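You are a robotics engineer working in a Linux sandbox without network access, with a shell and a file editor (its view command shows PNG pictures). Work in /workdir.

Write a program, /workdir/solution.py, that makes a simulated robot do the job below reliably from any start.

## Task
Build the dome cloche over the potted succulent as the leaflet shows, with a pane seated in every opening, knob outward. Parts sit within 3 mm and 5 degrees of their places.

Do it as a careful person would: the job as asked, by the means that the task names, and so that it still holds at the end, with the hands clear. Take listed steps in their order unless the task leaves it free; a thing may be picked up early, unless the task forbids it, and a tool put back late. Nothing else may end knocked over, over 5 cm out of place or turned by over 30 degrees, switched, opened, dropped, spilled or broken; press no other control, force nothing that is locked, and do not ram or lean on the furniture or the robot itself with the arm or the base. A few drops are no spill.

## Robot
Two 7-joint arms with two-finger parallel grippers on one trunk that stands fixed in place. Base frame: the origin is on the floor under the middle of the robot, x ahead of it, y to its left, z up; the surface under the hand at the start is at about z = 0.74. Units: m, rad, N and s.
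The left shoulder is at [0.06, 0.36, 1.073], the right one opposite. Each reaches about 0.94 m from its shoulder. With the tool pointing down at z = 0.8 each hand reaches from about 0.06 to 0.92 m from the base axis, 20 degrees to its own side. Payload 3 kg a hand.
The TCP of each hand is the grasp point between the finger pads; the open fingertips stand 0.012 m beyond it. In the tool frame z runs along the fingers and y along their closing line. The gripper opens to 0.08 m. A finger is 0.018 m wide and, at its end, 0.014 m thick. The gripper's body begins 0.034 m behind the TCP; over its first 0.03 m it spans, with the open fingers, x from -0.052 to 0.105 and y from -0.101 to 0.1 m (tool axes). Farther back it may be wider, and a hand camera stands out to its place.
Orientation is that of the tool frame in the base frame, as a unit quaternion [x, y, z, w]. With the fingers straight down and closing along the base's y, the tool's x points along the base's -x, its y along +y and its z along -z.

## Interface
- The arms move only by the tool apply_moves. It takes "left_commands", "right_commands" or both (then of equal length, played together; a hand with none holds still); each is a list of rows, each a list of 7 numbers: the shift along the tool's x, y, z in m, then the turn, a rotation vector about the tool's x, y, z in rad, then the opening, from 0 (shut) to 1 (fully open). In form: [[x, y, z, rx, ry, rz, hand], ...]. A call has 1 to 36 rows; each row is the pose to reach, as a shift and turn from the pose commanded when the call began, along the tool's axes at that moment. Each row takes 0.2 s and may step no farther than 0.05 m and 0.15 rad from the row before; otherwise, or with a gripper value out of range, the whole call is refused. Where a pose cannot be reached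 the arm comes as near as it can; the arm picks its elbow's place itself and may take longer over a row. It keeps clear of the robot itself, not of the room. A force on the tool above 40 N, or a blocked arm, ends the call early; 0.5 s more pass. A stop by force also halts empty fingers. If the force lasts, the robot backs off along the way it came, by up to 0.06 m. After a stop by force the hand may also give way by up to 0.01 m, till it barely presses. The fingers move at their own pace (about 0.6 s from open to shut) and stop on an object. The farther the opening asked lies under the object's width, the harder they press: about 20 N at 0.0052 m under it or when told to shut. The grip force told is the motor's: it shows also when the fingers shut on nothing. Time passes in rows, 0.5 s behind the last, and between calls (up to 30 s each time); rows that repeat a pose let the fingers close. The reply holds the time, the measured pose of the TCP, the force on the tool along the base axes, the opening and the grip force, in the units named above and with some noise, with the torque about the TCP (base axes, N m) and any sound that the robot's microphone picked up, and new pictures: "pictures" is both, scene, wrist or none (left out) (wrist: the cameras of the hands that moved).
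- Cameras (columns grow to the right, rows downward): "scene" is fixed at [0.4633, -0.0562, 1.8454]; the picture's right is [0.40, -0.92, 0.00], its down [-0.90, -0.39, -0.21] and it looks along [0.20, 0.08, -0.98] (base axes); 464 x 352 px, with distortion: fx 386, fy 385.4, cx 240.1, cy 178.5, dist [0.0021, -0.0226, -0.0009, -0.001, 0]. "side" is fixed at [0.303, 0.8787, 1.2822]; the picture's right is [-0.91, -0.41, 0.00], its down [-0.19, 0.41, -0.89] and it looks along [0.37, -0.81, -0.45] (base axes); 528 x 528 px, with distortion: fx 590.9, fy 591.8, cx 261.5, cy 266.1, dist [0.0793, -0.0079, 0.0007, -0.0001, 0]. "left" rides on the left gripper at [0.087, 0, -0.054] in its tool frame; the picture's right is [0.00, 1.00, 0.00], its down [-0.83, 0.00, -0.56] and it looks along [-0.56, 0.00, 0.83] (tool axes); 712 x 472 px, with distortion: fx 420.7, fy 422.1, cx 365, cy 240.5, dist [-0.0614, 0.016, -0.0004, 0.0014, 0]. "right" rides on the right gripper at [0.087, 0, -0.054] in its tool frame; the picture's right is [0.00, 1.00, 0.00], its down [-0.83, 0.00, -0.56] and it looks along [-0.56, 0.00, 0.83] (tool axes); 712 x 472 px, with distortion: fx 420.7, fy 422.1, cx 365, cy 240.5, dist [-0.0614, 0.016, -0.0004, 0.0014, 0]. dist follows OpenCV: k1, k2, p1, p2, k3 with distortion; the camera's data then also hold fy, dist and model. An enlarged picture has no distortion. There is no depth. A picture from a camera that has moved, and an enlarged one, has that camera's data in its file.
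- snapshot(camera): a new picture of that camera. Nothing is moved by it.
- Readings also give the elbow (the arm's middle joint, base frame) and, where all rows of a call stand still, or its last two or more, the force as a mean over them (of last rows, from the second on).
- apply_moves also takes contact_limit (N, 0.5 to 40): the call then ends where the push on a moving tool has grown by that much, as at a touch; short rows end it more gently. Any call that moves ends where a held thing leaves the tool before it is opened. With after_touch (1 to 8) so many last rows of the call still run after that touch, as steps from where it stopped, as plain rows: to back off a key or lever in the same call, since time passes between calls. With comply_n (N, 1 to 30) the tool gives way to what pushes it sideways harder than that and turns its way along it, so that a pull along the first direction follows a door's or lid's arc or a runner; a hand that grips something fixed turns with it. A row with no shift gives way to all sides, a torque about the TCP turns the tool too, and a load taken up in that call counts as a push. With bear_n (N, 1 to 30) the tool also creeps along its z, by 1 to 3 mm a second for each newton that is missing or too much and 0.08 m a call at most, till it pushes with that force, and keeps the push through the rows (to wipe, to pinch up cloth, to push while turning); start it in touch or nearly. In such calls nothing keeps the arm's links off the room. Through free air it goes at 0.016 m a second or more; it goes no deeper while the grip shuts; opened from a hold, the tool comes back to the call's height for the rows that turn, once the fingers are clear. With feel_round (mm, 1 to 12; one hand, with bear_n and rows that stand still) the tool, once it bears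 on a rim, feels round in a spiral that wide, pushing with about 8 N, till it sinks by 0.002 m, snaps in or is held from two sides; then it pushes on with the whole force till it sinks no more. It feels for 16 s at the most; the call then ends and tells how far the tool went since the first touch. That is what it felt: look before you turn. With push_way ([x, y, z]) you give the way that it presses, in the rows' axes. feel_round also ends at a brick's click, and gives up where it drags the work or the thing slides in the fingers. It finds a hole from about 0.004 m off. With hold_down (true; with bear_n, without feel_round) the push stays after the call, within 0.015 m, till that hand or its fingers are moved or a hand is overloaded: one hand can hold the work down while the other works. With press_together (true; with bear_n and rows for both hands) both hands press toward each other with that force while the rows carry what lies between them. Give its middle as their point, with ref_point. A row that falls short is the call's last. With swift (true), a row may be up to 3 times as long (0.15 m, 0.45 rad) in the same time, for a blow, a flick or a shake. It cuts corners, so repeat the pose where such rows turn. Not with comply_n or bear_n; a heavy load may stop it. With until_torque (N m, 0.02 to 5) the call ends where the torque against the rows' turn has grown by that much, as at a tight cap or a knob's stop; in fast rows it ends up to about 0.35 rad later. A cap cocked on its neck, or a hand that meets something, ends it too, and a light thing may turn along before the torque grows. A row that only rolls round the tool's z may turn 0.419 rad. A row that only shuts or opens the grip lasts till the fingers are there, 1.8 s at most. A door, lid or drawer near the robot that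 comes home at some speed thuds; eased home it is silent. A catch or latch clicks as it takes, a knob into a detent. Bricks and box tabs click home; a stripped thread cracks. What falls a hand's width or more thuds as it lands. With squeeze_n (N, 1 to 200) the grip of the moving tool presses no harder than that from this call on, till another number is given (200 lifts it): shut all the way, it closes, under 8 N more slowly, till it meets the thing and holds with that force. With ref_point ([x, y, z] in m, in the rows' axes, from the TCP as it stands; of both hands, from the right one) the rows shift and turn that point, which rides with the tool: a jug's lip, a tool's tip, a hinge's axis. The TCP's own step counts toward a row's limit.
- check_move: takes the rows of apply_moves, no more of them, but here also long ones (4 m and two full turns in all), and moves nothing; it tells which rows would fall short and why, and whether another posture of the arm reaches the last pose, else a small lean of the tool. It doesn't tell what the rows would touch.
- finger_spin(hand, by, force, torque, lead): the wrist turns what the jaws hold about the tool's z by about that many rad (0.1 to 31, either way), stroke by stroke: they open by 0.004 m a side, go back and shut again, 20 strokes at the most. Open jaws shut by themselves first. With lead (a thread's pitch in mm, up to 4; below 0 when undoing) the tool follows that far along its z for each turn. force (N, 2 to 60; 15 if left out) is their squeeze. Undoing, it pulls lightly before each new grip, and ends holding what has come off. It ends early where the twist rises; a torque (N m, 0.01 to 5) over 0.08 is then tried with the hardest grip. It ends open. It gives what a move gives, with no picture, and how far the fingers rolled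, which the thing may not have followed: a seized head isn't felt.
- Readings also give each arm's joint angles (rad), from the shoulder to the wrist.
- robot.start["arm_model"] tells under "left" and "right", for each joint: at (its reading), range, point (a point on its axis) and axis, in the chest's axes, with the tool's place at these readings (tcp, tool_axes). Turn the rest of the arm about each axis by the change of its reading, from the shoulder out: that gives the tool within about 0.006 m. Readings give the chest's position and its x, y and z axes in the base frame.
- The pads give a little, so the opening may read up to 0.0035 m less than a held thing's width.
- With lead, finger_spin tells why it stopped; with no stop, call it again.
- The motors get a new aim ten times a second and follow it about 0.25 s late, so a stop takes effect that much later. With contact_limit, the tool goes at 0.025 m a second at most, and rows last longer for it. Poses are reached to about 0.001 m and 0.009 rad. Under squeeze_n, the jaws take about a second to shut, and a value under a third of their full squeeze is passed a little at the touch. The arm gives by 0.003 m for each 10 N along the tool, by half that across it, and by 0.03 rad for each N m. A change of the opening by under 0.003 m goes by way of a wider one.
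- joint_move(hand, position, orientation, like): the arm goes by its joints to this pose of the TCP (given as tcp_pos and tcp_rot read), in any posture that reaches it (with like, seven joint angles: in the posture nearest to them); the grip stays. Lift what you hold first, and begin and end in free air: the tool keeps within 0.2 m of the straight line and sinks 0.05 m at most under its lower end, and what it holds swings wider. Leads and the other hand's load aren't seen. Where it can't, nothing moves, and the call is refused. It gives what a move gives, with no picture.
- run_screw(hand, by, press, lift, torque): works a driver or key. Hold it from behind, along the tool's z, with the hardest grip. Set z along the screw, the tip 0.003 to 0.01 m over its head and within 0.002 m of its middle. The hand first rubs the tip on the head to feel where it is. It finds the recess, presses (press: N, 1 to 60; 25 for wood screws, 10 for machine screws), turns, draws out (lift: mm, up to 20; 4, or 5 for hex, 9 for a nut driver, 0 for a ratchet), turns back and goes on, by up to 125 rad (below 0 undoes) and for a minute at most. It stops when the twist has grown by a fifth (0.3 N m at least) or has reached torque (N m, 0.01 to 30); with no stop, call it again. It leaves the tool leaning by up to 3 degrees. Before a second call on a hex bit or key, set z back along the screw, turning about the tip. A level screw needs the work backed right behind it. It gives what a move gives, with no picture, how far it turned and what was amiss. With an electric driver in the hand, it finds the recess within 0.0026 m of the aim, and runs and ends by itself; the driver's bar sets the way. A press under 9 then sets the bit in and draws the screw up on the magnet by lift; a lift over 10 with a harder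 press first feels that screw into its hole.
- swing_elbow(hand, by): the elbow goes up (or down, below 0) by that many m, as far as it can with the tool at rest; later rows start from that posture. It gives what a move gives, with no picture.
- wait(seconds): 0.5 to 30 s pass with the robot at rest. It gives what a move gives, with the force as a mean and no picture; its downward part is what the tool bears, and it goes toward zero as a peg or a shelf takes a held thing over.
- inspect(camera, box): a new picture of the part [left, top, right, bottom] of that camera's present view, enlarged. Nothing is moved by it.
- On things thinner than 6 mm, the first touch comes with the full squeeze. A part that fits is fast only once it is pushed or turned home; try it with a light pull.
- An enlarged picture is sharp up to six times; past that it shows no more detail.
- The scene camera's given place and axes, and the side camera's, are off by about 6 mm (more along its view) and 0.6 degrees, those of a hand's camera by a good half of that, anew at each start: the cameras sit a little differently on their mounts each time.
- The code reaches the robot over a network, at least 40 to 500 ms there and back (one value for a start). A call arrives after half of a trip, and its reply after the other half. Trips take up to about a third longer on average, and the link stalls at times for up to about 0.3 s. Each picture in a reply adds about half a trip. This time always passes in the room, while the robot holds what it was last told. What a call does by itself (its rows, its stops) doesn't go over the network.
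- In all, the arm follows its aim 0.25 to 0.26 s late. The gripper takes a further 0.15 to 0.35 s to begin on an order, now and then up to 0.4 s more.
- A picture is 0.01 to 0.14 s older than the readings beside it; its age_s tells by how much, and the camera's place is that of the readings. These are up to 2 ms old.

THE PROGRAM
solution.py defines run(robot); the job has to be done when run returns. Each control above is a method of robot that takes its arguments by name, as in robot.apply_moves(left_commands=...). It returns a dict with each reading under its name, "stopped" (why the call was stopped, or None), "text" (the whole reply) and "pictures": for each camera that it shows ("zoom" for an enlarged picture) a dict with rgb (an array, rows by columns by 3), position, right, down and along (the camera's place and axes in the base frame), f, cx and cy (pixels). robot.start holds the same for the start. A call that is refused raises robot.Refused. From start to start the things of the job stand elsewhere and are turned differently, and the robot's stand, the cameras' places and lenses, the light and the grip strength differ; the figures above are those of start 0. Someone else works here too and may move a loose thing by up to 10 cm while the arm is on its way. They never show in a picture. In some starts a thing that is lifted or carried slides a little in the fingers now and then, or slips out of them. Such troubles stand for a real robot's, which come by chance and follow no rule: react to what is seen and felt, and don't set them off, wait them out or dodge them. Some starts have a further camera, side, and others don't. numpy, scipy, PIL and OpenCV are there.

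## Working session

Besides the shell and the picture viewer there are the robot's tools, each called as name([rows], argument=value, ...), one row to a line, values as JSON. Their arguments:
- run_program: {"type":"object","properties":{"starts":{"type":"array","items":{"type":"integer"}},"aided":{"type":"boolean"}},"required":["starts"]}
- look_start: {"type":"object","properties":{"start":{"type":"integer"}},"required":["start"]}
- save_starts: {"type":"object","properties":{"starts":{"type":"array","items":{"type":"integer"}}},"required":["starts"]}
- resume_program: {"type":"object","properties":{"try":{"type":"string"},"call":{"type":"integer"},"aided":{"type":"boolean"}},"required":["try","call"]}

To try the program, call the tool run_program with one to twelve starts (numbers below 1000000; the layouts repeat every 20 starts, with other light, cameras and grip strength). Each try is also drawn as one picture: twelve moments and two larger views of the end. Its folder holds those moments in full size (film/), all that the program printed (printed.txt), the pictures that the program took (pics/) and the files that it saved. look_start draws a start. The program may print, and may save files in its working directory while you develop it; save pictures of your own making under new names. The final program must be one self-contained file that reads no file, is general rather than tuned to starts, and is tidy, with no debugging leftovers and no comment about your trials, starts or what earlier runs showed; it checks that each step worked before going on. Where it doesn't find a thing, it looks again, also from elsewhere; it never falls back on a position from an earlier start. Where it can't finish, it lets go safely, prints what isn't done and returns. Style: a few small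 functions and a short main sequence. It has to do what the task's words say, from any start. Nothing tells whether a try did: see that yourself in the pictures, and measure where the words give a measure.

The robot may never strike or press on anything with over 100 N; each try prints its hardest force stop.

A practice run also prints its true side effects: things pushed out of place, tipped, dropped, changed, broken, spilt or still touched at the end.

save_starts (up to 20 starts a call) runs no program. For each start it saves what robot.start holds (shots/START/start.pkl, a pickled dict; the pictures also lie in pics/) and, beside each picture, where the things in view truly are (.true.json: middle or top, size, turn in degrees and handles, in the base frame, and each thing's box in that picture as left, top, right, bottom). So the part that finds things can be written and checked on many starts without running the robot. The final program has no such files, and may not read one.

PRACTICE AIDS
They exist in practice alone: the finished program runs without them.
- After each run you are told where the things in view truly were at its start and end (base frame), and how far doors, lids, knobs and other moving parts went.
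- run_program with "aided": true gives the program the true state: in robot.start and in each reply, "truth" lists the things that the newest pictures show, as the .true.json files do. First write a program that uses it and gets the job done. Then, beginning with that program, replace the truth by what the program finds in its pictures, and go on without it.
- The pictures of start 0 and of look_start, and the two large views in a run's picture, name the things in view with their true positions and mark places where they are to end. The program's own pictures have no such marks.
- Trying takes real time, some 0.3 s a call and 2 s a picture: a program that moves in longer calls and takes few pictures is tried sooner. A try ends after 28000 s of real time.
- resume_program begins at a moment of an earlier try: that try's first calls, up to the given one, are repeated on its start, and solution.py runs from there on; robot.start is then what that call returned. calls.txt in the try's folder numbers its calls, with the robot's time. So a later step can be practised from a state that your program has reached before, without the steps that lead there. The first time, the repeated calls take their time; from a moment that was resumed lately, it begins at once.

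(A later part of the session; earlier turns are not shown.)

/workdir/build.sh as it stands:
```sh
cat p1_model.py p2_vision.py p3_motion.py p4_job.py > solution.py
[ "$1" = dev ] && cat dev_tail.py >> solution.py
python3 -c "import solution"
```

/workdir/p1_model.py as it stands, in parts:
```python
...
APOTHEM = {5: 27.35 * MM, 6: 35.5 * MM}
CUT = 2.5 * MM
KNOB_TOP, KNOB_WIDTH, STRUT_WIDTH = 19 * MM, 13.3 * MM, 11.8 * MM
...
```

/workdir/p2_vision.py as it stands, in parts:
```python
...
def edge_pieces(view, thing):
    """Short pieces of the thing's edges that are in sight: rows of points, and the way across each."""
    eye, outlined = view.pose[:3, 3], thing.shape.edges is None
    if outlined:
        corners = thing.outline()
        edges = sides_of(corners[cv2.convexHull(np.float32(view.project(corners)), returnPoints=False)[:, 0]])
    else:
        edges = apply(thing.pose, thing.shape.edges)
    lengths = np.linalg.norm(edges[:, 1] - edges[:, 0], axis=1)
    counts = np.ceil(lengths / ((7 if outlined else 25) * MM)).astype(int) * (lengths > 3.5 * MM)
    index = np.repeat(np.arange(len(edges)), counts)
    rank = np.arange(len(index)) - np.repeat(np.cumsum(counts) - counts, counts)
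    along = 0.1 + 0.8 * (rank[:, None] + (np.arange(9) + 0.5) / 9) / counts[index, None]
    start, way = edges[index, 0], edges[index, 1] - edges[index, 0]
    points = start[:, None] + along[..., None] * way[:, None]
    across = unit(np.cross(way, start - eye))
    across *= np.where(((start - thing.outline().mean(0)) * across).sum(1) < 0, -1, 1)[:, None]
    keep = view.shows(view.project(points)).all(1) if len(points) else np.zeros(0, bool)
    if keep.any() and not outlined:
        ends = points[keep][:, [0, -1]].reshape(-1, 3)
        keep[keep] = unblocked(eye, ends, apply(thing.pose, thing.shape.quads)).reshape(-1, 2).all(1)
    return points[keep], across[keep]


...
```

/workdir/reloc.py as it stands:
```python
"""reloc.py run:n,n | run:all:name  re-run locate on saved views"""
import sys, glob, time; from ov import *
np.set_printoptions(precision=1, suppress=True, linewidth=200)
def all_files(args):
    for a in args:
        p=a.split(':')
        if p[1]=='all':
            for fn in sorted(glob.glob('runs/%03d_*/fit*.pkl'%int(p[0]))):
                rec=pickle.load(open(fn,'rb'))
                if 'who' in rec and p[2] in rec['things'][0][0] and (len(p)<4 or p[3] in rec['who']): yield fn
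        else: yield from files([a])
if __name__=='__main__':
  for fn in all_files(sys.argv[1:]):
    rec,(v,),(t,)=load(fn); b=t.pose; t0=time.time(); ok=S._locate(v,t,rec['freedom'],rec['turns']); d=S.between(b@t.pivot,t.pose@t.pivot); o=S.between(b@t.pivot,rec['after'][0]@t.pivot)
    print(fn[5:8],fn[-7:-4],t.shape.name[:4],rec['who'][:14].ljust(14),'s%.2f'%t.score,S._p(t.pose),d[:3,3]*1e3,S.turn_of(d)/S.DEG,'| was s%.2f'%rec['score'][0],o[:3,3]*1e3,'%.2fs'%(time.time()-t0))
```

```bash
cd /workdir && cat p3_motion.py dev_tail.py
```

```text
# ---------------------------------------------------------------- moving

DOWN = np.diag([-1.0, 1, -1, 1])         # fingers down, camera toward the robot
CAMERA = pose((87 * MM, 0, -54 * MM)) @ pitched(-34.2 * DEG)
WIDE = 80 * MM
BODY = np.r_[box((-33, 0, 33), range(-102, 103, 17), (-34, -60, -90)),
             box((-52,), (-30, 0, 30), (-55, -90)),
             box((70, 105), (-18, 18), (-34, -70))]


def tool(yaw, tilt=0.0, place=(0, 0, 0)):
    """A tool pose, turned by yaw and then leant so that its camera rises."""
    return yawed(yaw, place) @ pitched(tilt) @ DOWN


def backed(T, way):
    return T @ raised(-way)


def clearance(points, dome):
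    """Least gap between the points and the things on the table, the leaflet and the dome, if any."""
    gaps = [points[:, 2] - TABLE_Z - BOARD - KNOB_TOP, 0.94 + 0.35 * (points[:, 2] - TABLE_Z) - points[:, 0]]
    if dome is not None:
        gaps.append(np.linalg.norm(points - (dome @ MIDDLE)[:3, 3], axis=1) - 0.122)
    return np.min(gaps)


class Hand:
    """One arm with its gripper, its camera and what it holds."""

    def __init__(self, robot, name):
        self.robot, self.name = robot, name
        self.side = 1 if name == "left" else -1
        self.shoulder = np.add(robot.start["chest position"], robot.start["arm_model"][name]["point"][0])
        self.mount, self.gains, self.asked = np.eye(4), None, WIDE
        self.load, self.trail = None, []
        self.read(robot.start)

    def read(self, reply):
        self.reply = reply
        self.pose = pose(reply[self.name + "_tcp_pos"], Rotation.from_quat(reply[self.name + "_tcp_rot"]).as_rotvec())
        self.opening = reply[self.name + "_opening"]
        if self.load:
            self.load.pose = self.pose @ np.linalg.inv(self.load.pivot)

    def wrist_yaw(self, T):
        """The tool's yaw, unwrapped about the middle of the wrist's range, and how far it is from that."""
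        x, y = T[:2, 3] - self.shoulder[:2]
        middle = np.arctan2(y, x) - self.side * 45 * DEG
        off = wrap(yaw_of(T @ DOWN) - middle)
        return middle + off, abs(off)

    def slack(self, T):
        """How far the arm is from being stretched at T; below 0 where T is out of reach."""
        to_shoulder = apply(np.linalg.inv(backed(T, 0.207)), self.shoulder)
        stretch = np.hypot(np.hypot(*to_shoulder[:2]) - 0.088, to_shoulder[2])
        return 0.714 - stretch if self.wrist_yaw(T)[1] < 154 * DEG else -1.0

    def gap(self, T, dome):
        """The clearance of the hand's body and of its fingertips or load at T."""
        tips = box((-9, 9), (-55, 55), (12,)) * [1, (self.asked + 30 * MM) / (110 * MM), 1]
        if self.load:
            tips = apply(np.linalg.inv(self.load.pivot), self.load.shape.corners)
        return clearance(apply(T, np.r_[BODY, tips]), dome)

    def line(self, A, B, step):
        """Poses from A to B; the wrist turns the way that stays within its range."""
        start, end = self.wrist_yaw(A)[0], self.wrist_yaw(B)[0]
        lean = yawed(-start) @ A
        swing = turn_of(between(lean, yawed(-end) @ B))
        count = int(max(distance(A, B) / step, (abs(end - start) + np.linalg.norm(swing)) / 0.135)) + 1
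        poses = []
        for share in np.arange(1, count + 1) / count:
            T = yawed(start + share * (end - start)) @ lean @ pose(turn=share * swing)
            T[:3, 3] = A[:3, 3] + share * (B[:3, 3] - A[:3, 3])
            poses.append(T)
        return poses

    def path(self, waypoints, step):
        return [T for A, B in zip([self.pose, *waypoints], waypoints) for T in self.line(A, B, step)]

    def play(self, poses, **options):
        """Run the poses as rows. Being stopped is trouble, unless a touch was expected."""
        for first in range(0, len(poses), 36):
            relative = [between(self.pose, T) for T in poses[first:first + 36]]
            rows = [[*map(float, T[:3, 3]), *map(float, turn_of(T)), self.asked / WIDE] for T in relative]
            last = first + 36 >= len(poses)
            self.read(self.robot.apply_moves(**{self.name + "_commands": rows}, **(options if last else {})))
            if self.load and self.opening < 4 * MM:
                raise Trouble(f"the {self.load.shape.name} slipped out of the fingers")
            if self.reply["stopped"] and "contact_limit" not in options:
                raise Trouble(f"the {self.name} hand was stopped: {self.reply['stopped']}")
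            if not self.reply["stopped"] and distance(self.pose, poses[first + len(rows) - 1]) > 7 * MM:
                raise Trouble(f"the {self.name} arm fell short")

    def move(self, *waypoints, opening=None, step=40 * MM, look=False):
        """Go through the waypoints; with look, return a view from the last."""
        self.asked = self.asked if opening is None else opening
        self.trail += [self.pose, *waypoints[:-1]] if self.load else []
        poses = self.path(waypoints, step)
        self.play(poses + poses[-1:] * (2 if look else 1), **({"pictures": "wrist"} if look else {}))
        return self.view(self.reply) if look else None

    def travel(self, goal, dome, **options):
        """Move to the goal by the lowest way that is clear."""
        needed = min(8 * MM, self.gap(self.pose, dome), self.gap(goal, dome)) - MM
        for height in np.arange(TABLE_Z, 1.0, 20 * MM):
            ways = [raised(height - T[2, 3]) @ T for T in (self.pose, goal) if T[2, 3] < height] + [goal]
            if all(self.gap(T, dome) > needed for T in self.path(ways, 20 * MM)):
                break
        return self.move(*ways, **options)

    def settle(self, goal):
        """Move to the goal and take out the arm's small error."""
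        for _ in range(3):
            self.move(goal, step=20 * MM)
            if distance(self.pose, goal) < 0.7 * MM or np.linalg.norm(self.reply[self.name + "_force"]) > 4:
                return

    def press(self, goal, force=3, **options):
        """Creep toward the goal until something pushes back with the force."""
        self.play(self.path([goal], max(1.2 * MM, distance(self.pose, goal) / 35)), contact_limit=force, **options)

    def grip(self, thing, width):
        """Close on the thing, which should be about that wide."""
        self.asked = 0
        self.play([self.pose] * 2)
        if abs(self.opening - width) > 3 * MM:
            raise Trouble(f"the fingers missed the {thing.shape.name}")
        self.load, self.trail, thing.pivot = thing, [], between(thing.pose, self.pose)

    def release(self):
        """Open a little and draw back; return a view of what was let go."""
        if self.load:
            self.load.pivot, self.load = np.eye(4), None
        self.asked = min(self.opening + 10 * MM, WIDE)
        self.play([self.pose] * 2)
        return self.move(backed(self.pose, 20 * MM), backed(self.pose, 75 * MM), step=20 * MM, look=True)

    def holding(self, place):
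        """The tool pose that has the load at the place."""
        return place @ self.load.pivot

    def fingers(self):
        """The two fingers, each as a tip and a shank."""
        gap = self.opening / 2 / MM
        parts = [box((-9, 9), (gap - 2, gap + 14), (-12, 10)),
                 np.r_[box((-11, 11), (gap, gap + 16), (-8,)), box((-12, 12), (gap + 1, gap + 28), (-40,))]]
        return [apply(self.pose, part * [1, sign, 1]) for part in parts for sign in (1, -1)]

    def view(self, reply):
        """The view in the reply, with the fingers masked out."""
        picture = reply["pictures"][self.name]
        if self.gains is None:
            self.gains = white_balance(View(picture))
        return View(picture, self.mount, self.gains).behind(*self.fingers())

    def outlook(self, point, yaw, tilt, away):
        """The tool pose nearest to the given one in which the camera looks at the point."""
        for less in np.arange(0, 60, 5) * DEG:
            for lean in (tilt - less, tilt + less):
                T = tool(yaw, lean)
                T[:3, 3] = point - apply(T @ CAMERA, np.array([0, 0, away]))
                if self.slack(T) > 10 * MM:
                    return T
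        raise Trouble(f"the {self.name} hand cannot get a view of {np.round(point, 2)}")




# ======== development logging
import pickle, time, sys, traceback
np.set_printoptions(precision=1, suppress=True, linewidth=200)
_fit, _locate, _play, _run, _n, _read = fit, locate, Hand.play, run, [0], Hand.read
_truth = [None]
def _p(T): return "%s y%.1f t%.1f" % (T[:3, 3] / MM, yaw_of(T) / DEG, tilt_of(T) / DEG)
def _who(k=2, n=3):
    f, names = sys._getframe(k), []
    while f and len(names) < n:
        if not f.f_code.co_name.startswith(('<', '_')): names.append(f.f_code.co_name)
        f = f.f_back
    return '<'.join(names)
def _rec(views, things, **kw):
    return dict(views=[dict(v.__dict__, image=cv2.imencode('.jpg', np.uint8(np.clip(v.image, 0, 255)), [1, 97])[1], hidden=cv2.imencode('.png', v.hidden)[1]) for v in views],
                things=[(t.shape.name, t.pose, t.pivot, list(_job[0].glazed) if _job else []) for t in things], truth=_truth[0], **kw)
def _save(rec, things):
    _n[0] += 1; rec['after'] = [t.pose for t in things]; rec['score'] = [t.score for t in things]; pickle.dump(rec, open('fit%03d.pkl' % _n[0], 'wb'))
def fit(views, things, freedom, spans, calibrate=False):
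    if not calibrate: return _fit(views, things, freedom, spans)
    rec = _rec(views, things); out = _fit(views, things, freedom, spans, True); _save(rec, things)
    m = between(views[0].given, views[0].pose); print("  MOUNT", _n[0], m[:3, 3] / MM, turn_of(m) * 1000, _p(things[0].pose), [round(float(t.score), 2) for t in things])
    return out
def locate(view, thing, freedom=LYING, turns=(0,)):
    b = thing.pose; rec = _rec([view], [thing], freedom=freedom, turns=list(turns), who=_who()); ok = _locate(view, thing, freedom, turns); _save(rec, [thing])
    d = between(b @ thing.pivot, thing.pose @ thing.pivot)
    if not (ok and 'find' in _who(2, 1) and thing.shape in PANE.values() and thing.score > .9): print("  LOC %d %s %s s%.2f %s moved %s %s (%s)" % (_n[0], thing.shape.name[:4], 'ok' if ok else 'NO', thing.score, _p(thing.pose), d[:3, 3] / MM, turn_of(d) / DEG, _who(2, 2)))
    return ok
def _logged_read(self, reply):
    _truth[0] = reply.get('truth') or _truth[0]
    _read(self, reply)
Hand.read = _logged_read
def _logged(self, poses, **options):
    try:
        return _play(self, poses, **options)
    finally:
        r, n = self.reply, self.name; d = between(poses[-1], self.pose)
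        extra = [l for l in r['text'].split('\n') if l and not l.startswith(('left_', 'right_', 't:', 'chest', 'left joints', 'right joints'))]
        print("t%.0f %s %s n%d %s e%s op%.1f/%.0f F%s M%.2f q%s %s" % (r['t'], n[0], _who(), len(poses), _p(self.pose @ DOWN), d[:3, 3] / MM, self.opening / MM, r[n + '_gripper_force'],
              np.array(r[n + '_force']), np.linalg.norm(r[n + '_moment']), np.array(r[n + '_joint angles']), ' | '.join(extra).replace('the force on the tool changed by as much as was asked', 'TOUCH').split('; the commanded')[0][:300]))
Hand.play = _logged
_job, _init, _measure = [], Job.__init__, Job.measure
def _logged_init(self, robot): _job[:] = [self]; _init(self, robot)
Job.__init__ = _logged_init
def _logged_measure(self, hand, *a, **k):
    goal = _measure(self, hand, *a, **k); e = between(goal, hand.load.pose); print("  ERR", e[:3, 3] / MM, turn_of(e) / DEG); return goal
Job.measure = _logged_measure
def run(robot):
    try: _run(robot)
    except Exception: traceback.print_exc(file=sys.stdout)
    print("END")
```

```bash
cd /workdir && cat p4_job.py
```

```text
# ---------------------------------------------------------------- the job

STATION = np.array([0.765, 0.125])       # where both arms work best on the deck
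SERVE = 176 * DEG                        # the way an opening should face for the right hand
OUTLOOKS = {"left": [(0.75, 0.25, 0), (0.75, 0.42, -60), (0.75, 0.08, -90), (0.66, 0.25, -160)],
            "right": [(0.74, -0.18, 175), (0.7, 0.02, 150), (0.75, -0.33, 120), (0.66, 0.2, 170)]}


class Job:
    """What is known of the parts, and the steps of the leaflet."""

    def __init__(self, robot):
        self.left, self.right = Hand(robot, "left"), Hand(robot, "right")
        self.twist = 18 * DEG
        self.deck = self.pot = self.frame = self.station = self.home = None
        self.glazed = []

    # ------------------------------------------------------------ looking

    def dome(self):
        return self.frame.pose if self.frame and self.frame is not self.left.load else None

    def look(self, hand, point, yaw, tilt, away):
        return hand.travel(hand.outlook(np.array(point), yaw * DEG, tilt * DEG, away), self.dome(), look=True)

    def park(self, hand):
        yaw = 150 * DEG if hand is self.right else -45 * DEG
        hand.travel(tool(yaw, 0, (0.62, hand.side * 0.33 + 0.09, 0.95)), self.dome())

    def find(self, hand, shape, z):
        """Look over the table from one place after another until things of that shape are seen."""
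        for x, y, yaw in OUTLOOKS[hand.name]:
            view = self.look(hand, (x, y, TABLE_Z), yaw, 25, 0.42)
            found = [thing for thing in spot(view, shape, z) if locate(view, thing, ROUGH, (-6, 0, 6))]
            for thing in found:
                thing.pose = level(thing.pose, z)
            if found:
                return found
        raise Trouble(f"no {shape.name} is to be seen")

    def calibrate(self, hand, things):
        """Fit the camera's place on its mount to the things as seen from four sides."""
        middle = np.mean([thing.pose[:3, 3] for thing in things], 0) + [0, 0, 0.02]
        views = [self.look(hand, middle, yaw * hand.side, tilt, away)
                 for yaw, tilt, away in ((0, 10, 0.35), (-60, 25, 0.2), (-120, 5, 0.3), (-175, 30, 0.18))]
        fit(views, things, LYING, (12, 8, 4, 2, 1.2, 0.8), calibrate=True)
        if np.median([thing.score for thing in things]) < 0.8:
            raise Trouble("the views of the parts do not agree")
        hand.mount = between(views[0].given, views[0].pose)

    def survey(self):
        self.deck = self.find(self.left, DECK, TABLE_Z)[0]
        self.calibrate(self.left, [self.deck])
        self.park(self.left)
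        way = STATION - self.deck.pose[:2, 3]
        self.station = STATION - way * np.clip(1 - 0.036 / np.linalg.norm(way), 0, 0.3)
        self.calibrate(self.right, self.find(self.right, PANE[5], TABLE_Z + BOARD))

    # ------------------------------------------------------------ handling

    def pick(self, hand, thing, hold, width, freedom=LYING):
        """Look closely at the thing and grip it; hold is the tool's pose in the thing's axes."""
        view = hand.travel(backed(thing.pose @ hold, 0.075), self.dome(), opening=width + 19 * MM, look=True)
        if not locate(view, thing, freedom):
            raise Trouble(f"the {thing.shape.name} is not where it was")
        hand.move(backed(thing.pose @ hold, 0.025), thing.pose @ hold, step=20 * MM)
        hand.grip(thing, width)

    def measure(self, hand, view, base, place):
        """Find the load in the fingers and the base in the view; give the load's goal."""
        load = hand.load
        if not locate(view, load, SLID if load.shape is POT else HELD):
            raise Trouble(f"the {load.shape.name} is not seen in the fingers")
        load.pivot = between(load.pose, hand.pose)
        if load is self.frame:
            there = any(distance(pot.pose, base.pose @ place) < 10 * MM for pot in spot_pot(view, TABLE_Z + RIM))
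        else:
            there = locate(view.behind(load.outline()), base, NEARLY)
        if not there:
            raise Trouble(f"the {base.shape.name} is not where it was")
        return nearest_turn(base.pose @ place, load.shape.sides, load.pose)

    def insert(self, hand, base, place, hover, free, tolerance):
        """Ease the load into its place, a pose in the base's axes, from the height free above it."""
        goal = nearest_turn(base.pose @ place, hand.load.shape.sides, hand.load.pose)
        for _ in range(4):
            view = hand.move(hand.holding(goal @ hover), step=20 * MM, look=True)
            goal = self.measure(hand, view, base, place)
            hand.settle(hand.holding(goal @ raised(free)))
            hand.press(hand.holding(goal @ raised(-1.5 * MM)), pictures="wrist")
            if hand.load.shape is not POT:
                goal = self.measure(hand, hand.view(hand.reply), base, place)
            error = between(goal, hand.load.pose)
            if error[2, 3] < tolerance and tilt_of(error) < 2.5 * DEG:
                return goal
            hand.move(hand.holding(goal @ raised(free)), step=5 * MM)
        raise Trouble(f"the {hand.load.shape.name} does not go in")

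    def strut_hold(self, goal, twist=0.0):
        """How to pinch a strut of the top opening so that the left hand can take the frame to the goal."""
        hand, options = self.left, []
        for k, half in itertools.product(range(5), (-1, 1)):
            hold = FACES[TOP][1] @ yawed(k * FIFTH) @ tool(half * 90 * DEG, 0, (29.5 * MM, 0, -8 * MM))
            start, end = self.frame.pose @ hold, goal @ hold @ yawed(-twist)
            (first, strain), (last, more) = hand.wrist_yaw(start), hand.wrist_yaw(end)
            slack = min(hand.slack(start), hand.slack(end), hand.slack(backed(start, 0.075)))
            if 5 + k not in self.glazed and slack > 0 and abs(last - first) < np.pi:
                options.append((max(strain, more) - 20 * min(slack, 0.05), len(options), hold))
        if not options:
            raise Trouble("no strut of the frame is within reach")
        return min(options)[2]

    # ------------------------------------------------------------ the steps

    def place_pot(self):
        hand, place = self.right, raised(RIM)
        pot = self.find(hand, POT, TABLE_Z + BOARD)[0]
        holds = [tool(195 * DEG, lean * DEG, (0, 0, 31 * MM)) for lean in (30, 35, 40, 45)]
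        ends = [pose(pot.pose[:3, 3]), pose((self.deck.pose @ place)[:3, 3])]
        holds = [hold for hold in holds if min(hand.slack(end @ hold) for end in ends) > 4 * MM]
        if not holds:
            raise Trouble("the pot or the deck is out of reach")
        pot.pose = ends[0]
        self.pick(hand, pot, holds[0], 46 * MM, ROUND)
        hand.move(raised(0.028) @ hand.pose, step=15 * MM)
        goal = self.insert(hand, self.deck, place, pose((0, -0.055, 0.022)), 15 * MM, 4 * MM)
        pot.pose = goal
        if not locate(hand.release(), pot, ROUND) or distance(pot.pose, goal) > 3 * MM:
            raise Trouble("the pot does not stand in the hole")
        self.pot = pot
        self.park(hand)

    def place_frame(self):
        hand, place = self.left, raised(RIM)
        frame = self.frame = self.find(hand, FRAME, TABLE_Z)[0]
        goal = nearest_turn(self.deck.pose @ place, 5, frame.pose)
        self.pick(hand, frame, self.strut_hold(goal), STRUT_WIDTH)
        over = hand.holding(raised(0.07) @ goal)
        hand.move(raised(over[2, 3] - hand.pose[2, 3]) @ hand.pose, over, step=20 * MM)
        goal = self.insert(hand, self.deck, place, raised(0.035), 14 * MM, 2.5 * MM)
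        if not locate(hand.release(), frame, LOOSE) or distance(frame.pose, goal) > 3 * MM or tilt_of(frame.pose) > DEG:
            raise Trouble("the frame does not sit on the deck")
        frame.pose = level(frame.pose, TABLE_Z + RIM)
        self.home = yaw_of(frame.pose)

    def turn_deck(self, yaw):
        """Turn the deck by a strut. The strut twists in the fingers, so the hand turns that much farther."""
        hand, frame = self.left, self.frame
        goal = yawed(yaw, (*self.station, TABLE_Z + RIM))
        for _ in range(4):
            turn = wrap(yaw - yaw_of(frame.pose))
            if abs(turn) < 7 * DEG and distance(frame.pose, goal) < 11 * MM:
                return self.park(hand)
            twist = self.twist * np.clip(turn / (7 * DEG), -1, 1)
            frame.pose = level(frame.pose, goal[2, 3])
            self.pick(hand, frame, self.strut_hold(goal, twist), STRUT_WIDTH)
            start, turn = frame.pose, wrap(yaw - yaw_of(frame.pose))
            arc = [pose(share * (goal - start)[:3, 3]) @ start @ yawed(share * turn)
                   for share in np.linspace(0, 1, int(abs(turn) / 0.08) + 4)]
            hand.move(*[hand.holding(T) @ yawed(-twist) for T in arc])
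            view, frame.pose = hand.release(), goal
            if not locate(view, frame, LYING, range(-24, 25, 6)):
                raise Trouble("the frame is not where it was turned to")
            if abs(turn) > 20 * DEG:
                self.twist += np.sign(turn) * wrap(yaw - yaw_of(frame.pose))
        raise Trouble("the deck does not turn as it should")

    def choose_pane(self, index):
        """The pane, turned to suit, and the hold on its knob with which the right hand gets it into the opening."""
        hand, sides, options = self.right, FACES[index][0], []
        panes = self.find(hand, PANE[sides], TABLE_Z + BOARD)
        period = 2 * np.pi / sides
        for twist, lean, m in itertools.product((0, -12, 12, -24, 24), (0, 8, 15, 22), range(5 if index == TOP else 1)):
            hold = tool(twist * DEG, lean * DEG, (0, 0, (17 + 0.06 * lean) * MM))
            end = self.frame.pose @ seat(index) @ yawed(m * period) @ hold
            for pane, k in itertools.product(panes, range(sides)):
                start = pane.pose @ yawed(k * period) @ hold
                slack = min(hand.slack(start), hand.slack(end), hand.slack(raised(0.04) @ end))
                gap = min(clearance(apply(start, BODY), self.dome()), clearance(apply(end, BODY), None)) if slack > 0 else 0
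                if gap > 4 * MM:
                    swing = abs(hand.wrist_yaw(start)[0] - hand.wrist_yaw(end)[0])
                    cost = lean + abs(twist) / 2 + 8 * swing + 30 * start[0, 3] - 600 * (min(slack, 0.02) + min(gap, 0.02))
                    options.append((cost, len(options), pane, k * period, hold, m * period))
        if not options:
            raise Trouble(f"no {PANE[sides].name} is within reach")
        _, _, pane, turn, hold, spin = min(options)
        pane.pose = pane.pose @ yawed(turn)
        return pane, hold, seat(index) @ yawed(spin)

    def glaze(self, index, yaw):
        hand, frame = self.right, self.frame
        if index != TOP:
            self.turn_deck(yaw)
        pane, hold, place = self.choose_pane(index)
        self.pick(hand, pane, hold, KNOB_WIDTH)
        beside = level(frame.pose @ place, pane.pose[2, 3] + 0.027)
        beside[:2, 3] = frame.pose[:2, 3] + (-0.13, -0.2)
        hand.move(raised(0.027) @ hand.pose, step=15 * MM)
        hand.travel(hand.holding(beside), self.dome(), step=30 * MM)
        hand.travel(hand.holding(frame.pose @ place @ raised(0.04)), self.dome(), step=30 * MM)
        goal = self.insert(hand, frame, place, raised(0.025), 10 * MM, 1.2 * MM)
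        if not locate(hand.release(), pane, LOOSE) or distance(pane.pose, goal) > 2.5 * MM \
                or tilt_of(between(goal, pane.pose)) > 4 * DEG:
            raise Trouble(f"the {pane.shape.name} is not seated")
        self.glazed.append(index)
        frame.shape = frame_shape(self.glazed)
        self.park(hand)

    def openings(self):
        """The openings in the leaflet's order, each with the frame's yaw that serves it to the right hand.
        The deck goes round for the lower ring and back for the upper, to end about as it was found."""
        first = int(np.round((SERVE - self.home) / FIFTH))
        last = int(np.round((SERVE - self.home) / FIFTH - 0.5))
        lower = [(k % 5, SERVE - k * FIFTH) for k in range(first, first - 5, -1)]
        upper = [(5 + k % 5, SERVE - (k + 0.5) * FIFTH) for k in range(last - 4, last + 1)]
        upper[-1] = upper[-1][0], upper[-1][1] + np.clip(wrap(self.home - upper[-1][1]), -22 * DEG, 22 * DEG)
        return lower + upper + [(TOP, upper[-1][1])]


def run(robot):
    job = Job(robot)
    job.survey()
    job.place_pot()
    job.place_frame()
    for index, yaw in job.openings():
        job.glaze(index, yaw)
```

```bash
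cd /workdir && sed -i 's/^CUT = 2.5 \* MM/CUT = 2.2 * MM/' p1_model.py && sed -i 's/(lengths > 3.5 \* MM)/(lengths > 3 * MM)/' p2_vision.py && sed -i 's/self.twist = 18 \* DEG/self.twist = 30 * DEG/' p4_job.py && sh build.sh dev && python3 reloc.py 6:all:pane:measure 2>&1 | tail -20
```

```text
006 028 five measure<insert s0.95 [650.  132.2 807.6] y177.4 t63.5 [ 0.7  0.2 -0.6] [-0.2 -0.  -0.4] | was s1.00 [ 0.6  0.2 -0.5] 0.02s
006 030 five measure<insert s1.00 [674.  131.9 795.2] y177.1 t63.2 [0.  0.5 0.2] [ 0.1 -0.4  0.2] | was s1.00 [0.1 0.4 0.2] 0.02s
006 041 five measure<insert s1.00 [650.7 131.9 807.5] y177.6 t63.7 [ 0.4 -1.  -0.2] [ 0.1 -0.2 -0.1] | was s0.80 [ 3.7 -1.1 -4.4] 0.03s
006 043 five measure<insert s1.00 [667.9 129.5 795.3] y177.7 t63.6 [-3.8  0.4  4.4] [-0.7 -0.  -0.4] | was s0.80 [ 1.1  0.2 -1.9] 0.02s
006 045 five measure<insert s1.00 [655.2 129.3 797.6] y177.1 t62.5 [-4.4  0.2  6.2] [-0.5 -1.2 -0.1] | was s0.73 [ 3.5 -0.5 -3.9] 0.02s
006 047 five measure<insert s0.95 [668.2 129.9 790.2] y174.9 t59.5 [-7.8  0.4  7.9] [-3.  -4.2  0.4] | was s0.82 [-4.3 -0.6  3.7] 0.02s
006 049 five measure<insert s0.95 [658.1 127.5 801.2] y176.3 t62.8 [-3.6  0.5  4.3] [-4.4 -1.2 -2.2] | was s0.82 [ 0.1 -0.  -0.2] 0.02s
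006 051 five measure<insert s0.95 [671.  128.8 796. ] y175.6 t62.4 [-3.6  0.7  4.5] [-4.  -1.6 -1.9] | was s0.75 [ 0.9 -0.  -0.9] 0.02s
006 053 five measure<insert s0.95 [658.5 126.9 796.4] y175.4 t62.8 [-4.3  1.   5.3] [-5.3 -1.2 -2.4] | was s0.75 [ 0.2  0.1 -0.1] 0.02s
006 055 five measure<insert s0.95 [669.1 127.4 793.7] y176.3 t59.8 [-4.6  0.9  4.8] [-5.2 -4.2 -2.6] | was s0.75 [-0.5  0.1  0.2] 0.02s
```

run_program(starts=[0,1], aided=true)

```text
start 0: the program ran to its end; ended at 100 s after 31 calls; force stops 0; side effects: cloche frame is still touched; picture: runs/007_start0/film.png
truly, at the start (base frame, m): cloche deck middle [0.763, 0.124, 0.751], turned -101.0 degrees; dome frame middle [0.74, 0.389, 0.792], turned -91.0 degrees; potted succulent middle [0.886, -0.114, 0.776], turned 85.0 degrees; five-sided pane middle [0.721, -0.192, 0.757], turned 85.0 degrees; six-sided pane middle [0.65, -0.094, 0.757], turned 122.0 degrees; six-sided pane middle [0.635, -0.272, 0.757], turned 109.0 degrees; six-sided pane middle [0.8, -0.196, 0.757], turned 118.0 degrees; six-sided pane middle [0.871, -0.292, 0.757], turned 115.0 degrees; six-sided pane middle [0.714, -0.278, 0.757], turned 122.0 degrees; five-sided pane middle [0.642, -0.186, 0.757], turned 79.0 degrees; five-sided pane middle [0.729, -0.104, 0.757], turned 88.0 degrees; five-sided pane middle [0.807, -0.11, 0.757], turned 85.0 degrees; five-sided pane middle [0.793, -0.288, 0.757], turned 92.0 degrees; five-sided pane middle [0.878, -0.206, 0.757], turned 79.0 degrees; dome pane board middle [0.761, -0.193, 0.744], turned -95.0 degrees; cloche leaflet middle [1.064, 0.054, 0.873], turned -91.0 degrees
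truly, at the end (base frame, m): cloche deck middle [0.763, 0.124, 0.751], turned -101.0 degrees; dome frame middle [0.765, 0.128, 0.807], turned -100.0 degrees; potted succulent middle [0.763, 0.124, 0.782], turned 93.0 degrees; five-sided pane middle [0.721, -0.192, 0.757], turned 85.0 degrees; six-sided pane middle [0.65, -0.094, 0.757], turned 122.0 degrees; six-sided pane middle [0.635, -0.272, 0.757], turned 109.0 degrees; six-sided pane middle [0.8, -0.196, 0.757], turned 118.0 degrees; six-sided pane middle [0.871, -0.292, 0.757], turned 115.0 degrees; six-sided pane middle [0.714, -0.278, 0.757], turned 122.0 degrees; five-sided pane middle [0.642, -0.186, 0.757], turned 79.0 degrees; five-sided pane middle [0.729, -0.104, 0.757], turned 88.0 degrees; five-sided pane middle [0.807, -0.11, 0.757], turned 85.0 degrees; five-sided pane middle [0.793, -0.288, 0.757], turned 92.0 degrees; five-sided pane middle [0.878, -0.206, 0.757], turned 79.0 degrees; dome pane board middle [0.761, -0.193, 0.744], turned -95.0 degrees; cloche leaflet middle [1.064, 0.054, 0.873], turned -91.0 degrees
1 [ 709.6  248.9 1066.2] y0.1 t20.1 e[ 0.5 -1.1  0.7] op80.0/0 F[ 0.2 -0.2  0.9] M0.02 q[0.1 0.6 0.1 1.1 0.  1.7 0.2] 
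  LOC 16 fram ok s0.60 [740.1 386.1 740. ] y17.6 t0.0 moved [0.1 0.1 0. ] [ 0.   0.  -0.4] (find<place_frame)
t83 l move<travel<pick n10 [758.9 410.5 910.8] y-36.4 t0.3 e[-0.6  1.3 -0.3] op31.1/0 F[0.2 0.  0.1] M0.02 q[-0.2  0.6  0.1  1.6 -0.1  0.9 -0.7] 
  LOC 17 fram ok s0.84 [740.8 385.2 740. ] y17.6 t0.0 moved [ 0.4 -1.1  0. ] [ 0. -0. -0.] (pick<place_frame)
t86 l move<pick<place_frame n6 [758.6 408.6 835. ] y-36.4 t0.3 e[-0.4 -0.1  0.5] op31.1/0 F[ 0.  -0.3  0.6] M0.02 q[-0.2  0.8  0.1  1.6 -0.1  0.8 -0.6] 
t87 l grip<pick<place_frame n2 [758.5 408.5 835.1] y-36.9 t0.3 e[ 0.  -0.1 -0.1] op11.9/20 F[-0.6 -0.4  0.2] M0.02 q[-0.2  0.8  0.1  1.6 -0.1  0.8 -0.7] 
t92 l move<place_frame<run n20 [785.5 143.7 917.6] y-46.9 t0.5 e[-0.6  0.6  1.1] op11.9/20 F[-0.2  0.5 -0.5] M0.01 q[ 0.2  0.8  0.2  1.2 -0.2  1.1 -0.5] 
t94 l move<insert<place_frame n4 [784.8 144.2 884.8] y-47.3 t0.1 e[ 0.3  0.4 -1.1] op11.9/20 F[ 0.8  0.4 -1.5] M0.06 q[ 0.2  0.9  0.2  1.2 -0.2  1.1 -0.5] 
  LOC 18 fram ok s0.56 [762.6 125.6 789.5] y6.1 t0.8 moved [ 0.4 -1.  -0.2] [-0.6 -0.1  1.1] (measure<insert)
  ERR [-0.2  1.8 35.9] [ 0.6 -0.6 -1.2]
t96 l move<settle<insert n3 [785.6 143.5 862.7] y-46.1 t0.8 e[-0.4 -0.4 -0.2] op11.9/20 F[ 0.8 -0.3 -1.4] M0.04 q[ 0.2  0.9  0.2  1.2 -0.2  1.  -0.4] 
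t99 l press<insert<place_frame n14 [786.2 143.8 849.8] y-46.1 t1.0 e[-0.6  0.2 -2.8] op11.9/20 F[-0.7 -0.4 -0.1] M0.14 q[ 0.2  0.9  0.2  1.2 -0.2  1.  -0.4] stopped in row 14 (left hand): TOUCH
  LOC 19 fram NO s0.40 [763.5 123.5 755. ] y7.3 t0.2 moved [-0.  0.  0.] [ 0.  0. -0.] (measure<insert)
Traceback (most recent call last):
  File "solution.py", line 926, in run
    try: _run(robot)
         ~~~~^^^^^^^
  File "solution.py", line 874, in run
    job.place_frame()
    ~~~~~~~~~~~~~~~^^
  File "solution.py", line 790, in place_frame
    goal = self.insert(hand, self.deck, place, raised(0.035), 14 * MM, 2.5 * MM)
  File "solution.py", line 742, in insert
    goal = self.measure(hand, hand.view(hand.reply), base, place)
  File "solution.py", line 923, in _logged_measure
    goal = _measure(self, hand, *a, **k); e = between(goal, hand.load.pose); print("  ERR", e[:3, 3] / MM, turn_of(e) / DEG); return goal
  File "solution.py", line 723, in measure
    raise Trouble(f"the {load.shape.name} is not seen in the fingers")
<run_path>.Trouble: the frame is not seen in the fingers
END

start 1: the program ran to its end; ended at 140 s after 58 calls; force stops 0; side effects: none; picture: runs/007_start1/film.png
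truly, at the start (base frame, m): cloche deck middle [0.794, 0.11, 0.751], turned -88.0 degrees; dome frame middle [0.716, 0.401, 0.792], turned -89.0 degrees; potted succulent middle [0.871, -0.101, 0.776], turned 89.0 degrees; five-sided pane middle [0.711, -0.19, 0.757], turned 89.0 degrees; six-sided pane middle [0.634, -0.097, 0.757], turned 126.0 degrees; six-sided pane middle [0.631, -0.275, 0.757], turned 113.0 degrees; six-sided pane middle [0.791, -0.188, 0.757], turned 122.0 degrees; six-sided pane middle [0.868, -0.279, 0.757], turned 119.0 degrees; six-sided pane middle [0.71, -0.276, 0.757], turned 126.0 degrees; five-sided pane middle [0.632, -0.189, 0.757], turned 83.0 degrees; five-sided pane middle [0.713, -0.101, 0.757], turned 92.0 degrees; five-sided pane middle [0.792, -0.102, 0.757], turned 89.0 degrees; five-sided pane middle [0.79, -0.28, 0.757], turned 96.0 degrees; five-sided pane middle [0.869, -0.192, 0.757], turned 83.0 degrees; dome pane board middle [0.751, -0.188, 0.744], turned -91.0 degrees
truly, at the end (base frame, m): cloche deck middle [0.769, 0.116, 0.751], turned -96.0 degrees; dome frame middle [0.769, 0.12, 0.806], turned -97.0 degrees; potted succulent middle [0.769, 0.116, 0.782], turned 85.0 degrees; five-sided pane middle [0.711, -0.19, 0.757], turned 89.0 degrees; six-sided pane middle [0.634, -0.097, 0.757], turned 126.0 degrees; six-sided pane middle [0.631, -0.275, 0.757], turned 113.0 degrees; six-sided pane middle [0.791, -0.188, 0.757], turned 122.0 degrees; six-sided pane middle [0.868, -0.279, 0.757], turned 119.0 degrees; six-sided pane middle [0.71, -0.276, 0.757], turned 126.0 degrees; five-sided pane middle [0.632, -0.189, 0.757], turned 83.0 degrees; five-sided pane middle [0.713, -0.101, 0.757], turned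 92.0 degrees; five-sided pane middle [0.792, -0.102, 0.757], turned 89.0 degrees; five-sided pane middle [0.79, -0.28, 0.757], turned 96.0 degrees; five-sided pane middle [0.869, -0.192, 0.757], turned 83.0 degrees; dome pane board middle [0.751, -0.188, 0.744], turned -91.0 degrees; cloche leaflet middle [1.098, 0.106, 0.873], turned -96.0 degrees
.   0.  -0.1] (pick<turn_deck)
t120 l move<pick<turn_deck n6 [740.  109.5 850. ] y-71.8 t0.0 e[ 0.1 -0.6 -0.5] op30.3/0 F[-1.4  0.9 -0.8] M0.05 q[ 0.2  0.8  0.2  1.4 -0.2  0.9 -0.8] 
t122 l grip<pick<turn_deck n2 [740.1 109.6 850.1] y-71.7 t0.0 e[ 0.1  0.1 -0.1] op11.3/30 F[ 1.1 -0.3  0. ] M0.01 q[ 0.2  0.8  0.2  1.4 -0.2  0.9 -0.8] 
t124 l move<turn_deck<glaze n11 [740.1 109.7 849.9] y-29.1 t0.4 e[-0.3  0.6  0.2] op17.7/30 F[-0.4 -0.1  0.4] M0.63 q[ 0.3  0.8  0.1  1.4 -0.1  0.9 -0.1] 
t126 l release<turn_deck<glaze n2 [740.1 109.7 849.9] y-27.9 t0.0 e[0. 0. 0.] op28.2/0 F[ 0.6  0.6 -0.4] M0.04 q[ 0.3  0.8  0.1  1.4 -0.1  0.9 -0.1] 
t128 l move<release<turn_deck n7 [739.7 110.1 925.1] y-27.9 t0.0 e[ 0.5  0.2 -0.2] op28.2/0 F[ 0.1  0.8 -1.3] M0.01 q[ 0.3  0.7  0.1  1.4 -0.1  1.  -0.1] 
  LOC 24 fram ok s0.84 [761.9 129.5 754. ] y42.2 t0.0 moved [-0.2  5.5 -0. ] [-0.   0.  10.2] (turn_deck<glaze)
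t130 l move<travel<pick n5 [740.5 109.4 924.1] y-47.9 t0.1 e[-0.5  0.1  0.4] op31.1/0 F[-0.5  0.6 -0.5] M0.03 q[ 0.2  0.7  0.1  1.4 -0.1  1.  -0.4] 
  LOC 25 fram ok s0.84 [762.3 129.5 754. ] y42.3 t0.0 moved [ 0.2 -0.3  0. ] [0. 0. 0.] (pick<turn_deck)
t132 l move<pick<turn_deck n6 [740.8 109.7 848.2] y-47.9 t0.1 e[-0.2  0.3  1.3] op31.1/0 F[-0.7  0.5  0.8] M0.05 q[ 0.3  0.8  0.1  1.4 -0.1  0.9 -0.4] 
t134 l grip<pick<turn_deck n2 [740.7 109.4 848.2] y-48.0 t0.1 e[-0.2 -0.3 -0. ] op11.5/30 F[-2.7  0.   0.6] M0.05 q[ 0.3  0.8  0.1  1.4 -0.1  0.9 -0.4] 
t136 l move<turn_deck<glaze n10 [740.2 108.7 849.5] y-86.8 t0.3 e[-0.4  0.  -1.3] op13.5/30 F[0.8 0.5 1.2] M0.57 q[ 0.2  0.8  0.3  1.4 -0.2  0.9 -1. ] 
t138 l release<turn_deck<glaze n2 [740.1 108.6 849.5] y-87.7 t0.4 e[-0.1 -0.1  0. ] op23.6/0 F[ 0.   0.  -0.5] M0.04 q[ 0.2  0.8  0.3  1.4 -0.2  0.9 -1. ] 
t140 l move<release<turn_deck n7 [739.  108.3 925.9] y-87.7 t0.4 e[ 0.2 -0.9 -1.4] op23.6/0 F[ 0.3 -0.1  0.4] M0.06 q[ 0.1  0.7  0.3  1.4 -0.2  1.  -1.1] 
  LOC 26 fram ok s0.81 [769.2 116.3 754. ] y11.0 t0.0 moved [-1.  -9.7 -0. ] [  0.   0. -21.] (turn_deck<glaze)
Traceback (most recent call last):
  File "solution.py", line 926, in run
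    try: _run(robot)
         ~~~~^^^^^^^
  File "solution.py", line 876, in run
    job.glaze(index, yaw)
    ~~~~~~~~~^^^^^^^^^^^^
  File "solution.py", line 843, in glaze
    self.turn_deck(yaw)
    ~~~~~~~~~~~~~~^^^^^
  File "solution.py", line 816, in turn_deck
    raise Trouble("the deck does not turn as it should")
<run_path>.Trouble: the deck does not turn as it should
END
```

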